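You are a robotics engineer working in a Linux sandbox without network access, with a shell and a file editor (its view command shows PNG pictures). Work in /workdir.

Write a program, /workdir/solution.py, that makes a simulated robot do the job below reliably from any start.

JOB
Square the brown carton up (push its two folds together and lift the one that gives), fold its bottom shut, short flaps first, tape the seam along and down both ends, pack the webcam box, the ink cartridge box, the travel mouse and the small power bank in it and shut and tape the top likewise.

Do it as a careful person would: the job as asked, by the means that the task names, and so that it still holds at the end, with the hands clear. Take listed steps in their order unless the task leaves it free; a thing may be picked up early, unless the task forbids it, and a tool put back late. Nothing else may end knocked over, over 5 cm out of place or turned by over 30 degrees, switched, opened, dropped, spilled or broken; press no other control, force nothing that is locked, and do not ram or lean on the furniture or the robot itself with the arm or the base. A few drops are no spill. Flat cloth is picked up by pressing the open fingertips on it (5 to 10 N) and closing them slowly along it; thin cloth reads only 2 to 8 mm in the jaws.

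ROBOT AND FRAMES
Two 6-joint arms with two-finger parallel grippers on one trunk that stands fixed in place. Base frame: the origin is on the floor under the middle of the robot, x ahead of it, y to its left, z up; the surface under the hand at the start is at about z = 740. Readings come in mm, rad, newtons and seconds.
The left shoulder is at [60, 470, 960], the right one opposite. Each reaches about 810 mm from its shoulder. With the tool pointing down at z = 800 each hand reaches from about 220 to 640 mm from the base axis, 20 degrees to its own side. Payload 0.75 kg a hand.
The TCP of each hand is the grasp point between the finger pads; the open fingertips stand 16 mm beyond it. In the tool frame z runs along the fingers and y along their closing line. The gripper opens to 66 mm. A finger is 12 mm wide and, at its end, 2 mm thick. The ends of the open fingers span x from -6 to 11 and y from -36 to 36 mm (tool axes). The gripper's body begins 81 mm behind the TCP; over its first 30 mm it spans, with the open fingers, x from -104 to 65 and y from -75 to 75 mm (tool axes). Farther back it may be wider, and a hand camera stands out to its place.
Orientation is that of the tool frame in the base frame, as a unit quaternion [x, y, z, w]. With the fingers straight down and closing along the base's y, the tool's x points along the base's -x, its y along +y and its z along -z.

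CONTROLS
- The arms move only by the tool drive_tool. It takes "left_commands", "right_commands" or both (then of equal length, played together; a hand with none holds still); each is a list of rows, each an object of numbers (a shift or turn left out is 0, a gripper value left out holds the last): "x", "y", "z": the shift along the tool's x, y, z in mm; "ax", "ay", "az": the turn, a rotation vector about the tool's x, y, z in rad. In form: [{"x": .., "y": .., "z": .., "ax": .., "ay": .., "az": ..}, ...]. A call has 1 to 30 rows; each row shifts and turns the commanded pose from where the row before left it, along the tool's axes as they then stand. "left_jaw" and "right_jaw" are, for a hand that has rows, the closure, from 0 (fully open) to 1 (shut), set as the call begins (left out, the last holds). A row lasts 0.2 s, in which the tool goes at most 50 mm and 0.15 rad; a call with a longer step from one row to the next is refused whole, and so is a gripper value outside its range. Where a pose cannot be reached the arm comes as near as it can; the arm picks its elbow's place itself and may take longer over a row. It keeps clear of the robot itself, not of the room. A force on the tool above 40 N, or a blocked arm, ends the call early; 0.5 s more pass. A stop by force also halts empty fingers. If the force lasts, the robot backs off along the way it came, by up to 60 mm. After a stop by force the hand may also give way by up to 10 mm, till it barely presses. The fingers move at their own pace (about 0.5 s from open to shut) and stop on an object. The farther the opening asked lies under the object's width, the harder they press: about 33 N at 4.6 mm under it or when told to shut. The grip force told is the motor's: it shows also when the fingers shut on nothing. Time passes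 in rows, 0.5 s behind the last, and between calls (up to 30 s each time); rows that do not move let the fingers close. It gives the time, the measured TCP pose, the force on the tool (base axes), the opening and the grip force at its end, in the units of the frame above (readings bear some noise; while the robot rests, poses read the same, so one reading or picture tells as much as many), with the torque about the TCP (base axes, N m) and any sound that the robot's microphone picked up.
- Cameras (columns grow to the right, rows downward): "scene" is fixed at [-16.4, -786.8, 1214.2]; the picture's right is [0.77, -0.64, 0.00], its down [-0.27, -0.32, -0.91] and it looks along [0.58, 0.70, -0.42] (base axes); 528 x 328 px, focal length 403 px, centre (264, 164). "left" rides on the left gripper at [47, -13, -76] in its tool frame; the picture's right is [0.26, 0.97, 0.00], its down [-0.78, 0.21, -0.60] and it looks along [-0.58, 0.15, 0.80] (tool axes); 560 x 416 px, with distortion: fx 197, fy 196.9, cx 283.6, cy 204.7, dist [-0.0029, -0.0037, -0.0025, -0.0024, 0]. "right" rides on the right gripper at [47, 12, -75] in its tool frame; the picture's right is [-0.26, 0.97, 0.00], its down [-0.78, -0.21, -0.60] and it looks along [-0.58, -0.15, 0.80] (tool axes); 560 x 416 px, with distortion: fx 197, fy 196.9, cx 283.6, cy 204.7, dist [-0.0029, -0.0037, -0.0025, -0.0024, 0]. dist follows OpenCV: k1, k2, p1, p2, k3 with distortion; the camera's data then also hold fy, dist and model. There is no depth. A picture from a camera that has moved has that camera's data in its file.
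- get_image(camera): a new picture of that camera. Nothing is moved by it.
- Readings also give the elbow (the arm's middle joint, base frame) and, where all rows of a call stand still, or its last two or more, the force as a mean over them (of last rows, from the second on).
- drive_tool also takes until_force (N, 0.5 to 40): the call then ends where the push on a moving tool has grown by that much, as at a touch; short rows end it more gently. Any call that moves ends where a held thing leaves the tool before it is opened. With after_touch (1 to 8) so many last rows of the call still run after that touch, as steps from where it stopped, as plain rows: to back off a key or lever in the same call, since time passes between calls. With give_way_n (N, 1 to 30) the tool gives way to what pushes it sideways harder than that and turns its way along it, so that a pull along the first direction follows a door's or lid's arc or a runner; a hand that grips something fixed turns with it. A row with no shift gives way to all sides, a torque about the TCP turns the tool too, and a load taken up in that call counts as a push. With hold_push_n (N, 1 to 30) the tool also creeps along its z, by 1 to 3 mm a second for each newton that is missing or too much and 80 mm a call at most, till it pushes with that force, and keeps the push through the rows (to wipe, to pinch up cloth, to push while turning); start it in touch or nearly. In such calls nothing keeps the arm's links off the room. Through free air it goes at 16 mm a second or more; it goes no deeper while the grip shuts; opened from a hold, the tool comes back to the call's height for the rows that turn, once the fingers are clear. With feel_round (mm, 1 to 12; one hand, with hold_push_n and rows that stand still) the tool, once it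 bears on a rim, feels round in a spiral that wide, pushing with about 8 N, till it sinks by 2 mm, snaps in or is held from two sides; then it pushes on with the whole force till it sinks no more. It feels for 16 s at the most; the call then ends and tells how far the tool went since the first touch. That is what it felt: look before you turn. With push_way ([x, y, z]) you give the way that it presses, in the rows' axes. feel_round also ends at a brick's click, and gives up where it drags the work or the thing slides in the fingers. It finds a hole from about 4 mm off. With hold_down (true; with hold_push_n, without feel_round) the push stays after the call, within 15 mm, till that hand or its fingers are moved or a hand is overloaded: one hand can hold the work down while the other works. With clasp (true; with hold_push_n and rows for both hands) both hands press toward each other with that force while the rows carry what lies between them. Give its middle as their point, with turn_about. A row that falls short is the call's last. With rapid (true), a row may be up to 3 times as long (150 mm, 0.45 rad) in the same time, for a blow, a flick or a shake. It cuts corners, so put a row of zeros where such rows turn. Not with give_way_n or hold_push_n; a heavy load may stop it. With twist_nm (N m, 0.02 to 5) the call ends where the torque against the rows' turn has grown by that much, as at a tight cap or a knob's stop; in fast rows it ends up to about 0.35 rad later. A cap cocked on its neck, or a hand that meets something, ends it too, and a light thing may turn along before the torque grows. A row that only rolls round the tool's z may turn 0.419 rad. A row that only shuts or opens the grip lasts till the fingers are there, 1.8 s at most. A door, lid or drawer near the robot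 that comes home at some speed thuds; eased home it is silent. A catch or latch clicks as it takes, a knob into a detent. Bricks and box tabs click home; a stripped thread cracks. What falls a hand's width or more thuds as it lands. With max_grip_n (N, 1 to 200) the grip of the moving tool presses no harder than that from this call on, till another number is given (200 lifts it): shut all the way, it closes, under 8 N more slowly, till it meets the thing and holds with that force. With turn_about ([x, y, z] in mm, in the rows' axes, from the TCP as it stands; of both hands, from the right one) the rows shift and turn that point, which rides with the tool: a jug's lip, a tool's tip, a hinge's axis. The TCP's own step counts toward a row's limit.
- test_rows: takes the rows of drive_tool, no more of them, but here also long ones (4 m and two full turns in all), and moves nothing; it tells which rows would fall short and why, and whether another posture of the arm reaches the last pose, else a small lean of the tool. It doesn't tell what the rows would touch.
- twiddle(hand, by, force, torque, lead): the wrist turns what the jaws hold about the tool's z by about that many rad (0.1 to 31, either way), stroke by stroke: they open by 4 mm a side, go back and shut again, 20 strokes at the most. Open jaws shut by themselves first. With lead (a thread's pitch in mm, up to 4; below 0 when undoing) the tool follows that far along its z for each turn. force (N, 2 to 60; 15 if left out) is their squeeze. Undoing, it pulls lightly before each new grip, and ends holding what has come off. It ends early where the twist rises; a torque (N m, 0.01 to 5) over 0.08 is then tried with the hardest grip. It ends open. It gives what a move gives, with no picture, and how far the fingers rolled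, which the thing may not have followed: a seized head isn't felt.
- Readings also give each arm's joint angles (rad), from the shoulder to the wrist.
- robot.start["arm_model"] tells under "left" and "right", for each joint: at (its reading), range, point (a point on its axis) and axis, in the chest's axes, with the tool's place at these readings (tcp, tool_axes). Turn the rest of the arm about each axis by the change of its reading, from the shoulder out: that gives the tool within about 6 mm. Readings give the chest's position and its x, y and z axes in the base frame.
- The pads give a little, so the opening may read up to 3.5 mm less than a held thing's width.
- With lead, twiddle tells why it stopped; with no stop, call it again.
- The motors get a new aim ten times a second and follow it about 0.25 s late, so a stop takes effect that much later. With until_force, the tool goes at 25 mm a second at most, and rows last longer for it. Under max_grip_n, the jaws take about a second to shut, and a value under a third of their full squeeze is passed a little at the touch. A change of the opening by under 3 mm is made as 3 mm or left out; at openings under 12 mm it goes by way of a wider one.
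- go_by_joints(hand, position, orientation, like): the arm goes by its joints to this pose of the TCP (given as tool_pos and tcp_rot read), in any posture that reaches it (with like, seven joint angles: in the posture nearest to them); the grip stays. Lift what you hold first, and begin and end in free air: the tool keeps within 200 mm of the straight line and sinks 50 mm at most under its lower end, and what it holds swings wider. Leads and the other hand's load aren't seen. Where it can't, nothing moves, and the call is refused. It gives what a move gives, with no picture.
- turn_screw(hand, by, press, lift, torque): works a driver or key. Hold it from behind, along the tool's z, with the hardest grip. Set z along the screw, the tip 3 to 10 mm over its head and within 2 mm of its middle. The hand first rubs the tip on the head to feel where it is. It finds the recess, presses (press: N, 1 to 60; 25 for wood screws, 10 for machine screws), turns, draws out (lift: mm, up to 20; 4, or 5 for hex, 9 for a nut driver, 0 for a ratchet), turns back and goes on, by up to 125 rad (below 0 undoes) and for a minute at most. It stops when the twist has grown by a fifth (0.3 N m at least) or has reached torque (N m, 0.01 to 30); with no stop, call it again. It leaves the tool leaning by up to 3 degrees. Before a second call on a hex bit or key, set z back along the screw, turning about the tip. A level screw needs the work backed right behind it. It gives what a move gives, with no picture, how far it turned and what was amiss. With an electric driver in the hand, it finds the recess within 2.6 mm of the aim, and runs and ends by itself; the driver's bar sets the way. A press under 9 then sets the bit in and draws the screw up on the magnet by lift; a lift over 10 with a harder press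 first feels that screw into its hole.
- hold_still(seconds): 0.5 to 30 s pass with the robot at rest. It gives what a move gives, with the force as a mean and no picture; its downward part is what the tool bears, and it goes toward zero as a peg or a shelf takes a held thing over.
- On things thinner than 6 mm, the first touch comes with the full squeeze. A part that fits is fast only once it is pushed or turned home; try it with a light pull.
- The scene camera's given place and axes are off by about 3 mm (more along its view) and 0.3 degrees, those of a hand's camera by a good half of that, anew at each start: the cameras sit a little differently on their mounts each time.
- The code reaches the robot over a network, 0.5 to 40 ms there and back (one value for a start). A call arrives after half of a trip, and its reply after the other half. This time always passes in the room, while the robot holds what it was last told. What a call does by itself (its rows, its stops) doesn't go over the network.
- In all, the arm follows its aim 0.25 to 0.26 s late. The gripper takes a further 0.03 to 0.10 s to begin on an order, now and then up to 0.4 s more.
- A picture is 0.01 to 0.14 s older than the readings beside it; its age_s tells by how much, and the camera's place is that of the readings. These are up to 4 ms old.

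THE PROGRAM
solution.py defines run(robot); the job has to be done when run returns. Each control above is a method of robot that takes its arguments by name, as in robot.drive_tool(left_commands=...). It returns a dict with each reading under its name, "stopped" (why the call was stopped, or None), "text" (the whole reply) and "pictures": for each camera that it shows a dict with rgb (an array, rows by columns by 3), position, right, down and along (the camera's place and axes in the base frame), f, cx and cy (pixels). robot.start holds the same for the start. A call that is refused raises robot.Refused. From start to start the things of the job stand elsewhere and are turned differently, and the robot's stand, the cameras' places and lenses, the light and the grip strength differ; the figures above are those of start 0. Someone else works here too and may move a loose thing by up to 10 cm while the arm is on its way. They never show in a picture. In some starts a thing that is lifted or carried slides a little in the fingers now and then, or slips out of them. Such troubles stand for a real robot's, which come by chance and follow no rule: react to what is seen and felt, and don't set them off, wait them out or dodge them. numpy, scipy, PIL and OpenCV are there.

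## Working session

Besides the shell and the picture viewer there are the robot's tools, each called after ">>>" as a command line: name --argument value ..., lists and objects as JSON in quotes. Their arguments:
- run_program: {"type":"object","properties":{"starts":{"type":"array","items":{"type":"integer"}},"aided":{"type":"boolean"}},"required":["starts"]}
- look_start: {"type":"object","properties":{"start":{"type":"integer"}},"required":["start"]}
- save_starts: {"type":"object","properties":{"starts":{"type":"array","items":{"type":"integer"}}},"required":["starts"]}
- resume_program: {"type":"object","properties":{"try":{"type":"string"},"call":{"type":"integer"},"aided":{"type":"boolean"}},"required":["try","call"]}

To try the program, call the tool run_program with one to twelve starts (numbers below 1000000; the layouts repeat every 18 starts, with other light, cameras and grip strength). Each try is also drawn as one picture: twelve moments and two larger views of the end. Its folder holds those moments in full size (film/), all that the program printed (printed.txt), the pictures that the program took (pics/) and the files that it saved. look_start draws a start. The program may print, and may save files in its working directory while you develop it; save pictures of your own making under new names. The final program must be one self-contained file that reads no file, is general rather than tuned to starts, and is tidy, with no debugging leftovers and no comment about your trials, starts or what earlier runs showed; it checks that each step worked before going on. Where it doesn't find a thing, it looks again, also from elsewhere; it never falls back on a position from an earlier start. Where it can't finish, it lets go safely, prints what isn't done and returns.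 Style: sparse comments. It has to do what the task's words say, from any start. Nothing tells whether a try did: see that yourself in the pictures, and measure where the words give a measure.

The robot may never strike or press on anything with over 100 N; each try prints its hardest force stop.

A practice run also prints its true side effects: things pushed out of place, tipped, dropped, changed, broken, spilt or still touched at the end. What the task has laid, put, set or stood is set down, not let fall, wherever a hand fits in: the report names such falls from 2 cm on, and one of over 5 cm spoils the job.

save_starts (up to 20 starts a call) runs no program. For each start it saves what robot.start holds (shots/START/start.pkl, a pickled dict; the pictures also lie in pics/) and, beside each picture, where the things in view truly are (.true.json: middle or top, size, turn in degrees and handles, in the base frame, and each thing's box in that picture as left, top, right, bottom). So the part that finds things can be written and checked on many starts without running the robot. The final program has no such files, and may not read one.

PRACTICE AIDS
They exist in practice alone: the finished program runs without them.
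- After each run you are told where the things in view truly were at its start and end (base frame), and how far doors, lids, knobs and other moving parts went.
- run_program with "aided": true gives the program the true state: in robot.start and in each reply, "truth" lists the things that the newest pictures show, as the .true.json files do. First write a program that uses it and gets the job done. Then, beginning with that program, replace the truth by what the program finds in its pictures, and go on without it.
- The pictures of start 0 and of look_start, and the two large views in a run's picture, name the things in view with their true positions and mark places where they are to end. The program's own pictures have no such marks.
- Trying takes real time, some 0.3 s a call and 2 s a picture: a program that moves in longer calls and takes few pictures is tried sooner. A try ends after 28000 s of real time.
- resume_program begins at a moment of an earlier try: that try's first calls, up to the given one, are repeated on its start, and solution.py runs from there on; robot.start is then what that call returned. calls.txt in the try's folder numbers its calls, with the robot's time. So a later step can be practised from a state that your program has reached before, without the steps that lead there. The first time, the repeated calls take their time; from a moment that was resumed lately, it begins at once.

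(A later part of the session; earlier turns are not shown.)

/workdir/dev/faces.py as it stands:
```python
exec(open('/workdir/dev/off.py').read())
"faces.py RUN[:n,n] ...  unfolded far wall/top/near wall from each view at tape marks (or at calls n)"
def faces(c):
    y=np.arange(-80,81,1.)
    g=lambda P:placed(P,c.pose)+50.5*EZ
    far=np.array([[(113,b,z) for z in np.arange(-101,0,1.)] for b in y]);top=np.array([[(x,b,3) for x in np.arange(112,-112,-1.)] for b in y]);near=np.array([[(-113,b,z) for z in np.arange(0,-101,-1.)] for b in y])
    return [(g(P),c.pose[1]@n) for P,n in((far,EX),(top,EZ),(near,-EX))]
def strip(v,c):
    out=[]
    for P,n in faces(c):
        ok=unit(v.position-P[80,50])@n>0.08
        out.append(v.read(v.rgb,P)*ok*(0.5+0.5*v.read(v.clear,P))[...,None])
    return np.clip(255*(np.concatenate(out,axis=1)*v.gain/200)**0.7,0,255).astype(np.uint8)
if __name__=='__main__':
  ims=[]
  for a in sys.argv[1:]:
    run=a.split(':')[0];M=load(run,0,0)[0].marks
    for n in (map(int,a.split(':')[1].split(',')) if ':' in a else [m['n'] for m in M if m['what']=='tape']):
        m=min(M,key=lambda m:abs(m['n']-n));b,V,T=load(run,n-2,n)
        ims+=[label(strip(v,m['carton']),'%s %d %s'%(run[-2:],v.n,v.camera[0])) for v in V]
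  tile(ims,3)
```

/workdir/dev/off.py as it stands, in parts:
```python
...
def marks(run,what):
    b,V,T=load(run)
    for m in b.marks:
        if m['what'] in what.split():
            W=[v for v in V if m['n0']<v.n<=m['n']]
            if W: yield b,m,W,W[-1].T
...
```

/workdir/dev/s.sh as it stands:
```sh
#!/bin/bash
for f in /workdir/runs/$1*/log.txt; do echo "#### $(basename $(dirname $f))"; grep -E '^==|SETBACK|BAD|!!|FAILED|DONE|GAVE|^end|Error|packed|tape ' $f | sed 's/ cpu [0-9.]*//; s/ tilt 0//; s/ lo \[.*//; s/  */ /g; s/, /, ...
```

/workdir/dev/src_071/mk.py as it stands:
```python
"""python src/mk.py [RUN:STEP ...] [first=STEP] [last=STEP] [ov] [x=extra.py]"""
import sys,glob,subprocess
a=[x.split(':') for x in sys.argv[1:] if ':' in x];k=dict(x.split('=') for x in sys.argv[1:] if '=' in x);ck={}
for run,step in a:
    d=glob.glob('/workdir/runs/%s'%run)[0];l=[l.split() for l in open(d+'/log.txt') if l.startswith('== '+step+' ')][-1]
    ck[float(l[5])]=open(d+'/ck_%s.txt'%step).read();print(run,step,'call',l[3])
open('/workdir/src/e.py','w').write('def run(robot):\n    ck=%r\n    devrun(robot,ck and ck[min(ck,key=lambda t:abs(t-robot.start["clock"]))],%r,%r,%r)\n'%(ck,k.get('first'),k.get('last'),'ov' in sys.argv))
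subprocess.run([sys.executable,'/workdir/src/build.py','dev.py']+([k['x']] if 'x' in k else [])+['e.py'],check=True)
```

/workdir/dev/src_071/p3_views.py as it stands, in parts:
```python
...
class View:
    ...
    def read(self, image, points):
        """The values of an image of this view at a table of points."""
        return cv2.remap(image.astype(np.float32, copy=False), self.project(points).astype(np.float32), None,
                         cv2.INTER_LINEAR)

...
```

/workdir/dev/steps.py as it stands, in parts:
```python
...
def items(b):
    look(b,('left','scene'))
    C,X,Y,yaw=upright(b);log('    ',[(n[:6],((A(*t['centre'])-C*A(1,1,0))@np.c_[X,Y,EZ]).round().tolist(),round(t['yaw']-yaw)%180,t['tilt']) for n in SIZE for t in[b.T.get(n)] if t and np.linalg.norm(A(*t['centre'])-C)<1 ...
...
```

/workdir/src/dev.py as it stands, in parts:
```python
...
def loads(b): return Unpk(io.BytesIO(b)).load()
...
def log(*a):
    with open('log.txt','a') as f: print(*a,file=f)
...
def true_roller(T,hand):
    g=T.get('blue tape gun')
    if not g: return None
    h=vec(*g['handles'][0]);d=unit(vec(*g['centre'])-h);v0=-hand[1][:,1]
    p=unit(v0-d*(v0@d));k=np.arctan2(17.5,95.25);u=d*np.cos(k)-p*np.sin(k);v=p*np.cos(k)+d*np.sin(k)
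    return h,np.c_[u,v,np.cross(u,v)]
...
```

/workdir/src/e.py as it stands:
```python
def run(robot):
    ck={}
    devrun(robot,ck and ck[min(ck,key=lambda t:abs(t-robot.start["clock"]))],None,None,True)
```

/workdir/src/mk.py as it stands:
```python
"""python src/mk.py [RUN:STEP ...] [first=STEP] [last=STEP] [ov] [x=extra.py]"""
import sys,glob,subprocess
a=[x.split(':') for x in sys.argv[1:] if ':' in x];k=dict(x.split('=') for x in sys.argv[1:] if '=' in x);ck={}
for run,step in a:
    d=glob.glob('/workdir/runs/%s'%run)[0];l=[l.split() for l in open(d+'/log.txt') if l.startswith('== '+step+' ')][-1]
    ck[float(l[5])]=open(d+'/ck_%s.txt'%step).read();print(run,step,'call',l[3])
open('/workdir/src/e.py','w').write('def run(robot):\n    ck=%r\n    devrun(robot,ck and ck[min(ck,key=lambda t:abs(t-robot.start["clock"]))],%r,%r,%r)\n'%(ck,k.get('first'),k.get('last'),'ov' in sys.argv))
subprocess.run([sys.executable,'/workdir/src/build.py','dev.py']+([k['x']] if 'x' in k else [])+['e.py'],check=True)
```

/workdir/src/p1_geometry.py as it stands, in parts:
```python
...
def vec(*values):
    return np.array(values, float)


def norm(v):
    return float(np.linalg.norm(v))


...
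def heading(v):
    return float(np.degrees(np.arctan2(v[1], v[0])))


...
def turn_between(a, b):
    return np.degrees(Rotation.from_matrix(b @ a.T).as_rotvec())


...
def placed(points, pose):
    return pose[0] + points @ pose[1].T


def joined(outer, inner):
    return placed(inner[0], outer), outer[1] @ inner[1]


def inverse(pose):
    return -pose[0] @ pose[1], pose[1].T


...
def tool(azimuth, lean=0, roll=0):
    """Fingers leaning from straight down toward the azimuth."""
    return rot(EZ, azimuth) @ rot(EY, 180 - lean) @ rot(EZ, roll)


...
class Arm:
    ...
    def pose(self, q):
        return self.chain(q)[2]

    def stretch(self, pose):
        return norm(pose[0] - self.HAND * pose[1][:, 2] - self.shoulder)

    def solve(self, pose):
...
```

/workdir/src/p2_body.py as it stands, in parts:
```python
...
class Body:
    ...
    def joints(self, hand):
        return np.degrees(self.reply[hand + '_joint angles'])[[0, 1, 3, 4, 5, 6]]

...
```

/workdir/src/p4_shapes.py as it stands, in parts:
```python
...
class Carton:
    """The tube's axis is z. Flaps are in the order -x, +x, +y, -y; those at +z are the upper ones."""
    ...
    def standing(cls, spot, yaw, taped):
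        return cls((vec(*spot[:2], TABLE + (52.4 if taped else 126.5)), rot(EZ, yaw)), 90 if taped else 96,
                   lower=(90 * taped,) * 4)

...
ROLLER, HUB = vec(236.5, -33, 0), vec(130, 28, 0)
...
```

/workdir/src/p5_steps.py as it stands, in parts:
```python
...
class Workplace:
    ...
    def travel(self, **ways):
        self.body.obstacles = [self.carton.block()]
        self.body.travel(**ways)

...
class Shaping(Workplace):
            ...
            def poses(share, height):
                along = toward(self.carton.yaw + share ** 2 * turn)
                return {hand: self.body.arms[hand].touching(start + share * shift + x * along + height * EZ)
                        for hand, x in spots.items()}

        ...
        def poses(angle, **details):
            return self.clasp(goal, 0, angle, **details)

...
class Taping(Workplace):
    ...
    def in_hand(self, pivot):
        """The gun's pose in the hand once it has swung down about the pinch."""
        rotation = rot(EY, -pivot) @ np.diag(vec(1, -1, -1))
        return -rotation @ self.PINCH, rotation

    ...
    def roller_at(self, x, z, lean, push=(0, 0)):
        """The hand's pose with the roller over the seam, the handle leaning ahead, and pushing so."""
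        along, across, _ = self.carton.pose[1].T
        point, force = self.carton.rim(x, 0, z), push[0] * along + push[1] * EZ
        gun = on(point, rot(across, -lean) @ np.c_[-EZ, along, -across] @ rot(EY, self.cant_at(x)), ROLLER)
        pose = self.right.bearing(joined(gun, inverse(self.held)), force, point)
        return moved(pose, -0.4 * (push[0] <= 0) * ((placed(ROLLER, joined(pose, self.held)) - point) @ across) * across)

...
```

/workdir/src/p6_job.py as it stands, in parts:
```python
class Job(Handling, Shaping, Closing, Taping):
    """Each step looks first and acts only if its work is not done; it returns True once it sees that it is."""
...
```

View /workdir/v/a.png

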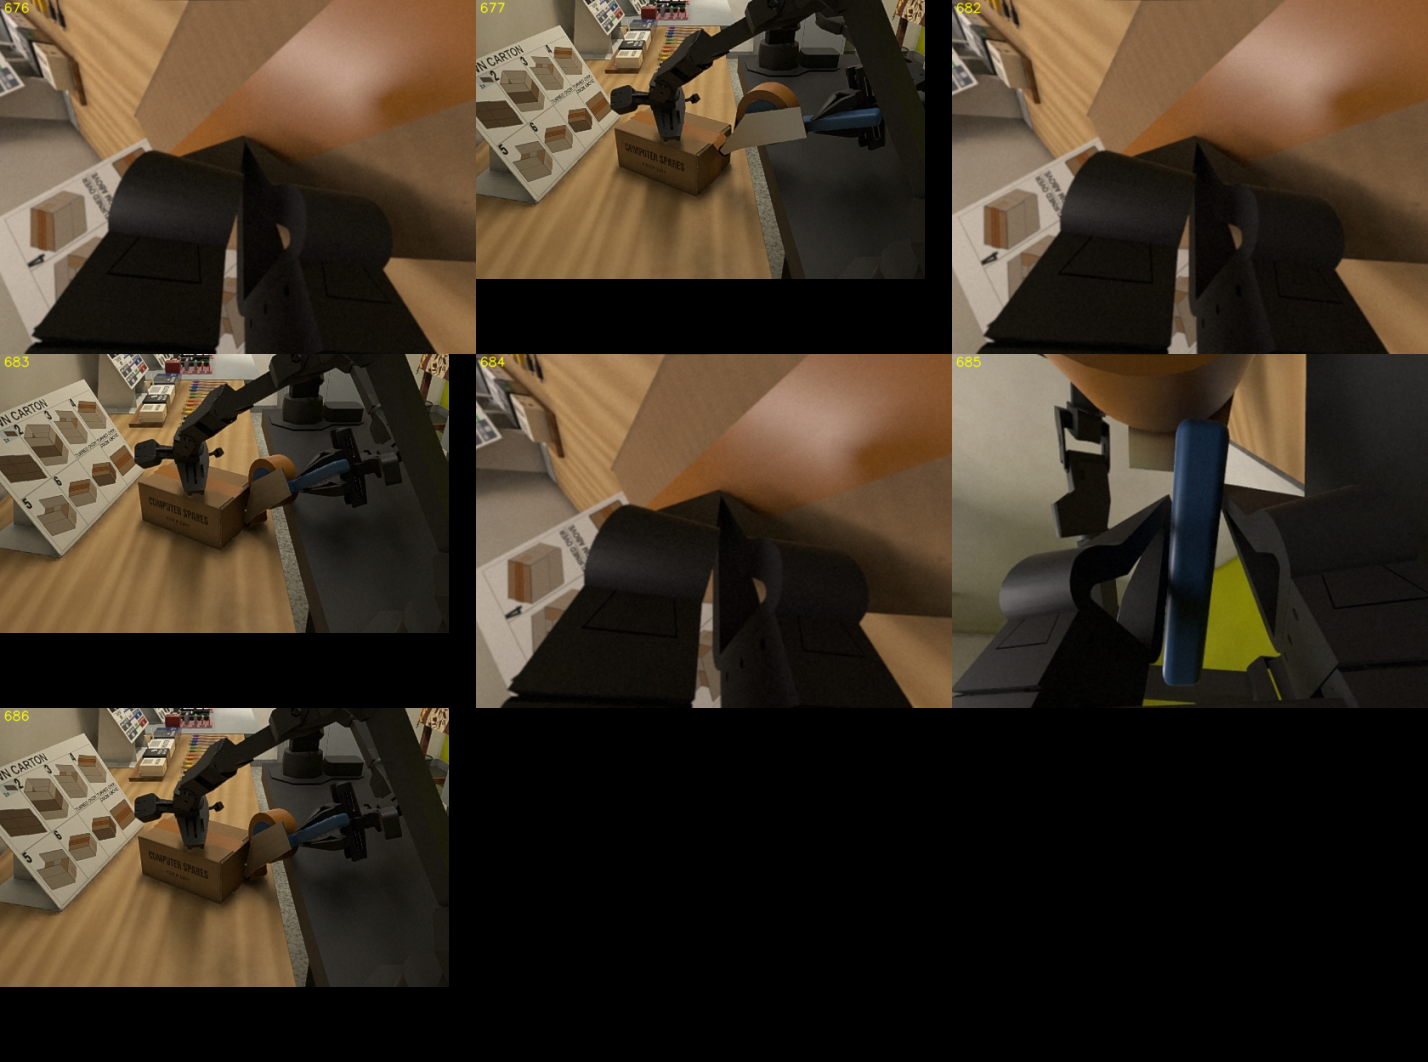

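```bash
cd /workdir; export OMP_NUM_THREADS=1 OPENBLAS_NUM_THREADS=1; cat > src/x2.py <<'EOF'
def devrun(robot,*a):
    j=Job(robot);b=j.body;j.carton=Carton.standing((375,-60),-28,True)
    def test(**poses):
        rows={}
        for h,ps in poses.items():
            tr=[b.aim[h]]+ps
            rows[h+'_commands']=[dict(zip(('x','y','z','ax','ay','az'),map(float,np.r_[p[1].T@(q[0]-p[0]),np.radians(p[1].T@turn_between(p[1],q[1]))]))) for p,q in zip(tr,tr[1:])]
        return robot.test_rows(**rows)['text']
    b.travel(left=(vec(400,400,1050),tool(0,10)),right=(vec(300,-300,1050),tool(20,10)))
    for x,y in((0,0),(100,0),(150,0),(190,0),(100,-200),(-100,-100)):
        t=test(right=[(vec(200,-150,1000),tool(60,10)),(vec(x,y,950),tool(90,10))]+[(vec(x,y,z),tool(90,10)) for z in range(900,700,-10)])
        log(x,y,t[:500])
    for piv in(35,50):
      j.held=j.in_hand(piv)
      for y in(-20,-60):
        for lean in(82,76):
            j.carton=Carton.standing((375,y),-30,True)
            ps=[j.roller_at(0,100,0),j.roller_at(-134,60,30),j.roller_at(-146,40,60)]+[j.roller_at(-124,z,lean,(12,0)) for z in range(20,-81,-10)]
            log(piv,y,lean,ps[-1][0],j.right.solve(ps[-1]),round(j.right.stretch(ps[-1])),test(right=ps)[:400])
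EOF
python src/mk.py x=x2.py
```

```text
(no output)
```

>>> run_program --starts '[43]' --aided true

```text
start 43: the program ran to its end; ended at 3 s after 15 calls; force stops 0; side effects: none; picture: runs/076_start43/film.png
truly, at the start (base frame, mm): brown carton middle [470.0, -44.0, 742.0], turned -96.0 degrees; webcam box middle [548.0, 160.0, 765.0], turned -37.0 degrees; brown carton inside top [425.0, -39.0, 818.0], turned -96.0 degrees; ink cartridge box middle [430.0, 163.0, 764.0], turned -134.0 degrees; travel mouse middle [310.0, 121.0, 756.0], turned -16.0 degrees; small power bank middle [394.0, 287.0, 751.0], turned 59.0 degrees; brown carton front bottom flap middle [381.0, -35.0, 742.0], turned to 0.0 degrees (shut 90.0, open 0.0); brown carton left bottom flap middle [389.0, 0.0, 748.0], turned to 0.0 degrees (shut 90.0, open 0.0); brown carton back bottom flap middle [366.0, -184.0, 751.0], turned to 0.0 degrees (shut 90.0, open 0.0); brown carton left wall middle [473.0, -9.0, 748.0], turned to 2.0 degrees (shut 90.0, open 0.0); brown carton back wall middle [454.0, -193.0, 751.0], turned to 178.0 degrees (shut 90.0, open 0.0); brown carton left top flap middle [558.0, -18.0, 748.0], turned to 0.0 degrees (shut 90.0, open 0.0); brown carton front top flap middle [558.0, -53.0, 742.0], turned to 0.0 degrees (shut 90.0, open 0.0); brown carton back top flap middle [542.0, -203.0, 751.0], turned to 0.0 degrees (shut 90.0, open 0.0); folded red t-shirt middle [470.0, 670.0, 771.0], turned -89.0 degrees
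truly, at the end (base frame, mm): brown carton middle [470.0, -44.0, 742.0], turned -96.0 degrees; webcam box middle [548.0, 160.0, 765.0], turned -37.0 degrees; brown carton inside top [425.0, -39.0, 818.0], turned -96.0 degrees; ink cartridge box middle [430.0, 163.0, 764.0], turned -134.0 degrees; travel mouse middle [310.0, 121.0, 756.0], turned -16.0 degrees; small power bank middle [394.0, 287.0, 751.0], turned 59.0 degrees; brown carton back bottom flap middle [366.0, -184.0, 751.0], turned to 0.0 degrees (shut 90.0, open 0.0); brown carton back wall middle [454.0, -193.0, 751.0], turned to 178.0 degrees (shut 90.0, open 0.0); folded red t-shirt middle [470.0, 670.0, 771.0], turned -89.0 degrees; brown carton back top flap middle [542.0, -203.0, 751.0], turned to 0.0 degrees (shut 90.0, open 0.0); blue tape gun middle [535.0, -395.0, 769.0], turned -6.0 degrees; brown carton front bottom flap middle [381.0, -35.0, 742.0], turned to 0.0 degrees (shut 90.0, open 0.0); folded cream t-shirt middle [473.0, 674.0, 750.0], turned -91.0 degrees; brown carton left bottom flap middle [389.0, 0.0, 748.0], turned to 0.0 degrees (shut 90.0, open 0.0)
truly, parts that move: brown carton front bottom flap turns from 90 (shut) to 0 (open) degrees: 0 at the start, 0 to 0 on the way, 0 at the end; brown carton left bottom flap turns from 90 (shut) to 0 (open) degrees: 0 at the start, 0 to 0 on the way, 0 at the end; brown carton back bottom flap turns from 90 (shut) to 0 (open) degrees: 0 at the start, 0 to 0 on the way, 0 at the end; brown carton left wall turns from 90 (shut) to 0 (open) degrees: 2 at the start, 2 to 2 on the way, 2 at the end; brown carton back wall turns from 90 (shut) to 0 (open) degrees: 178 at the start, 178 to 178 on the way, 178 at the end; brown carton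 left top flap turns from 90 (shut) to 0 (open) degrees: 0 at the start, 0 to 0 on the way, 0 at the end; brown carton front top flap turns from 90 (shut) to 0 (open) degrees: 0 at the start, 0 to 0 on the way, 0 at the end; brown carton back top flap turns from 90 (shut) to 0 (open) degrees: 0 at the start, 0 to 0 on the way, 0 at the end
```

```bash
cd /workdir; cut -c1-420 runs/076*/log.txt
```

```text
0 0 right hand would fall short: row 9, 10, 11, 12, 13, 14, 15, 16, 17, 18, 19, 20, 21, 22 (row 9: the arm would meet the robot's body; short by 8.0 mm and 0.0 rad; no clear posture reaches the last pose from here)
100 0 right hand would fall short: row 9, 10, 11, 12, 13, 14, 15, 16, 17, 18, 19, 20, 21, 22 (row 9: the arm would meet the robot's body; short by 6.0 mm and 0.0 rad; no clear posture reaches the last pose from here)
150 0 right hand would fall short: row 9, 10, 11, 12, 13, 14, 15, 16, 17, 18, 19, 20, 21, 22 (row 9: the arm would meet the robot's body; short by 5.0 mm and 0.0 rad; no clear posture reaches the last pose from here)
190 0 right hand would fall short: row 9, 10, 11, 12, 13, 14, 15, 16, 17, 18, 19, 20, 21, 22 (row 9: the arm would meet the robot's body; short by 4.0 mm and 0.0 rad; no clear posture reaches the last pose from here)
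100 -200 right hand would fall short: row 9, 10, 11, 12, 13, 14, 15, 16, 17, 18, 19, 20, 21, 22 (row 9: the arm would meet the robot's body; short by 9.0 mm and 0.0 rad; no clear posture reaches the last pose from here)
-100 -100 right hand would fall short: row 9, 10, 11, 12, 13, 14, 15, 16, 17, 18, 19, 20, 21, 22 (row 9: the arm would meet the robot's body; short by 10.0 mm and 0.0 rad; no clear posture reaches the last pose from here)
35 -20 82 [155.7 125.9 817.9] [ 99.8  67.1  61.8 -93.2  78.6  41.2] 548 right hand would fall short: row 7, 8, 9, 10, 11, 12, 13, 14 (row 7: the arm would meet the robot's body; short by 6.0 mm and 0.0 rad; no clear posture reaches the last pose from here)
35 -20 76 [161.8 121.7 838.7] [ 99.1  61.2  67.3 -91.5  75.7  44.2] 535 right hand would fall short: row 10, 11, 12, 13, 14 (row 10: the arm would meet the robot's body; short by 11.0 mm and 0.0 rad; no clear posture reaches the last pose from here)
35 -60 82 [148.6  85.6 817.9] [101.4  60.7  76.6 -93.8  80.1  49.7] 510 right hand would fall short: row 7, 8, 9, 10, 11, 12, 13, 14 (row 7: the arm would meet the robot's body; short by 6.0 mm and 0.0 rad; no clear posture reaches the last pose from here)
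35 -60 76 [154.6  81.5 838.5] [100.6  55.1  81.2 -92.4  76.9  52.1] 496 right hand would fall short: row 10, 11, 12, 13, 14 (row 10: the arm would meet the robot's body; short by 12.0 mm and 0.0 rad; no clear posture reaches the last pose from here)
50 -20 82 [154.9 127.8 819.9] [100.1  81.4  29.4 -83.3  91.8  23. ] 598 right hand would fall short: row 8, 9, 10, 11, 12, 13, 14 (row 8: the arm would meet the robot's body; short by 12.0 mm and 0.0 rad; no clear posture reaches the last pose from here)
50 -20 76 [161.1 123.3 840.6] [ 99.4  72.1  41.6 -79.8  88.6  28.7] 585 right hand would fall short: row 10, 11, 12, 13, 14 (row 10: the arm would meet the robot's body; short by 6.0 mm and 0.0 rad; no clear posture reaches the last pose from here)
50 -60 82 [147.5  87.3 819.1] [101.6  69.   56.1 -82.1  91.   37.2] 560 right hand would fall short: row 7, 8, 9, 10, 11, 12, 13, 14 (row 7: the arm would meet the robot's body; short by 4.0 mm and 0.0 rad; no clear posture reaches the last pose from here)
50 -60 76 [153.8  83.  840. ] [100.9  62.3  62.6 -79.4  87.6  39.9] 546 right hand would fall short: row 10, 11, 12, 13, 14 (row 10: the arm would meet the robot's body; short by 8.0 mm and 0.0 rad; no clear posture reaches the last pose from here)
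```

```bash
cd /workdir; export OMP_NUM_THREADS=1 OPENBLAS_NUM_THREADS=1
cat > dev/h2.py <<'EOF'
exec(open('/workdir/dev/off.py').read())
for run in sys.argv[1:]:
    k=0
    for b,m,W,T in marks(run,'gun'):
        if m['tag']!='seal': continue
        v=W[-1];h=b.arms['right'].pose(v.joints['right']+b.arms['right'].offsets);b.reply=[s for s in loads(open(b.dir+'/data.pkl','rb').read())['shots'] if s['n']==v.n][0]['reply'];h=b.pose('right')
        g=true_roller(T,h)
        if not g: continue
        t=joined(inverse(h),g);r=placed(ROLLER,t);mm=placed(ROLLER,m['held']);tcp=placed(np.zeros(3),inverse(t))
        print(run[-2:],m['n'],m['pivots'],'true: piv %.0f len %.0f y %.0f'%(heading(r[[0,2]]),norm(r[[0,2]]),r[1]),'tcp',tcp.round(),'| model before: piv %.0f len %.0f y %.0f'%(heading(mm[[0,2]]),norm(mm[[0,2]]),mm[1]),'scene',v.position.round() if not k else '');k+=1
EOF
python dev/h2.py 075_start36 075_start38 075_start41 075_start43 075_start45 075_start49
```

```text
36 289 True true: piv 32 len 196 y 37 tcp [40.  4. -6.] | model before: piv 51 len 205 y 33 scene [ 289.   29. 1717.]
36 294 True true: piv 32 len 194 y 37 tcp [42.  4. -6.] | model before: piv 33 len 197 y 35 scene 
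36 304 True true: piv 33 len 199 y 31 tcp [38.  4. -7.] | model before: piv 33 len 203 y 25 scene 
36 310 False true: piv 33 len 200 y 33 tcp [37.  4. -6.] | model before: piv 35 len 206 y 33 scene 
36 313 False true: piv 33 len 200 y 34 tcp [38.  4. -6.] | model before: piv 33 len 206 y 33 scene 
36 316 False true: piv 33 len 201 y 34 tcp [36.  4. -4.] | model before: piv 33 len 206 y 33 scene 
36 325 True true: piv 34 len 200 y 31 tcp [37.  2. -2.] | model before: piv 33 len 206 y 33 scene 
36 332 False true: piv 33 len 202 y 19 tcp [36.  1. -2.] | model before: piv 35 len 195 y 47 scene 
38 282 True true: piv 42 len 202 y 33 tcp [34. -0. -5.] | model before: piv 51 len 205 y 33 scene [  71. -874. 1086.]
38 287 True true: piv 42 len 203 y 32 tcp [34. -0. -6.] | model before: piv 42 len 202 y 34 scene 
38 297 True true: piv 44 len 206 y 29 tcp [31.  0. -6.] | model before: piv 42 len 203 y 34 scene 
38 305 False true: piv 42 len 205 y 36 tcp [31.  0. -6.] | model before: piv 44 len 207 y 30 scene 
38 308 False true: piv 40 len 204 y 37 tcp [32.  1. -5.] | model before: piv 41 len 207 y 30 scene 
38 311 False true: piv 39 len 204 y 36 tcp [32. -0. -5.] | model before: piv 39 len 207 y 30 scene 
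38 320 True true: piv 38 len 204 y 36 tcp [32.  1. -4.] | model before: piv 39 len 207 y 30 scene 
38 326 False true: piv 36 len 199 y 53 tcp [34. -0. -5.] | model before: piv 35 len 211 y 37 scene 
41 284 True true: piv 51 len 209 y 32 tcp [27. -2. -5.] | model before: piv 51 len 205 y 33 scene [ 315.  752. 1244.]
41 289 True true: piv 51 len 210 y 31 tcp [27. -2. -5.] | model before: piv 51 len 206 y 34 scene 
41 299 True true: piv 55 len 218 y 28 tcp [19. -2. -7.] | model before: piv 51 len 206 y 33 scene 
41 306 False true: piv 53 len 216 y 37 tcp [20. -3. -6.] | model before: piv 55 len 214 y 29 scene 
41 309 False true: piv 52 len 215 y 37 tcp [20. -3. -6.] | model before: piv 53 len 214 y 29 scene 
41 312 False true: piv 50 len 215 y 39 tcp [21. -2. -6.] | model before: piv 52 len 214 y 29 scene 
41 321 True true: piv 51 len 216 y 38 tcp [20.  1. -5.] | model before: piv 52 len 214 y 29 scene 
41 327 False true: piv 48 len 209 y 61 tcp [22.  0. -5.] | model before: piv 53 len 207 y 37 scene 
43 285 True true: piv 41 len 197 y 35 tcp [40.  3. -6.] | model before: piv 51 len 205 y 33 scene [ 208.  220. 1685.]
43 288 True true: piv 41 len 198 y 36 tcp [39.  3. -5.] | model before: piv 42 len 198 y 34 scene 
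43 297 True true: piv 42 len 202 y 31 tcp [36.  3. -7.] | model before: piv 41 len 205 y 26 scene 
43 305 False true: piv 41 len 200 y 38 tcp [36.  3. -7.] | model before: piv 43 len 206 y 30 scene 
43 308 False true: piv 37 len 200 y 39 tcp [36.  3. -6.] | model before: piv 34 len 206 y 30 scene 
43 311 False true: piv 38 len 200 y 39 tcp [37.  4. -7.] | model before: piv 36 len 206 y 30 scene 
43 320 True true: piv 38 len 198 y 36 tcp [38.  0. -6.] | model before: piv 37 len 206 y 30 scene 
43 325 False true: piv 35 len 195 y 50 tcp [38. -1. -6.] | model before: piv 36 len 198 y 43 scene 
45 310 True true: piv 38 len 197 y 31 tcp [39. -2. -8.] | model before: piv 51 len 205 y 33 scene [ 308. -147. 1778.]
45 315 True true: piv 38 len 196 y 30 tcp [41. -2. -8.] | model before: piv 37 len 200 y 22 scene 
45 323 True true: piv 41 len 200 y 29 tcp [37. -1. -9.] | model before: piv 38 len 194 y 35 scene 
45 331 False true: piv 39 len 201 y 31 tcp [36. -2. -7.] | model before: piv 40 len 207 y 28 scene 
45 334 False true: piv 39 len 200 y 34 tcp [36. -2. -7.] | model before: piv 37 len 207 y 28 scene 
45 337 False true: piv 38 len 200 y 34 tcp [36. -2. -6.] | model before: piv 37 len 207 y 28 scene 
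45 345 True true: piv 39 len 203 y 34 tcp [33. -0. -3.] | model before: piv 38 len 207 y 28 scene 
45 351 False true: piv 34 len 193 y 64 tcp [35. -1. -3.] | model before: piv 38 len 195 y 30 scene 
49 265 True true: piv 40 len 196 y 35 tcp [40.  1.  0.] | model before: piv 51 len 205 y 33 scene [ 162. -753. 1115.]
49 270 True true: piv 41 len 198 y 34 tcp [39.  1.  1.] | model before: piv 41 len 199 y 33 scene 
49 279 True true: piv 42 len 201 y 30 tcp [36.  2. -0.] | model before: piv 40 len 200 y 32 scene 
49 287 False true: piv 40 len 200 y 34 tcp [36.  1. -0.] | model before: piv 41 len 204 y 30 scene 
49 290 False true: piv 40 len 200 y 37 tcp [36.  1. -1.] | model before: piv 38 len 204 y 30 scene 
49 293 False true: piv 39 len 200 y 36 tcp [36.  1. -1.] | model before: piv 38 len 204 y 30 scene 
49 302 True true: piv 39 len 200 y 36 tcp [36. -1. -3.] | model before: piv 39 len 204 y 30 scene 
49 308 False true: piv 39 len 196 y 46 tcp [37. -2. -3.] | model before: piv 36 len 208 y 32 scene 
```

```bash
cd /workdir; wc -l src/*.py
```

```text
     4 src/build.py
   166 src/dev.py
     3 src/e.py
     8 src/mk.py
   216 src/p1_geometry.py
   147 src/p2_body.py
   141 src/p3_views.py
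   354 src/p4_shapes.py
   879 src/p5_steps.py
    76 src/p6_job.py
    35 src/x1.py
    19 src/x2.py
  2048 total
```

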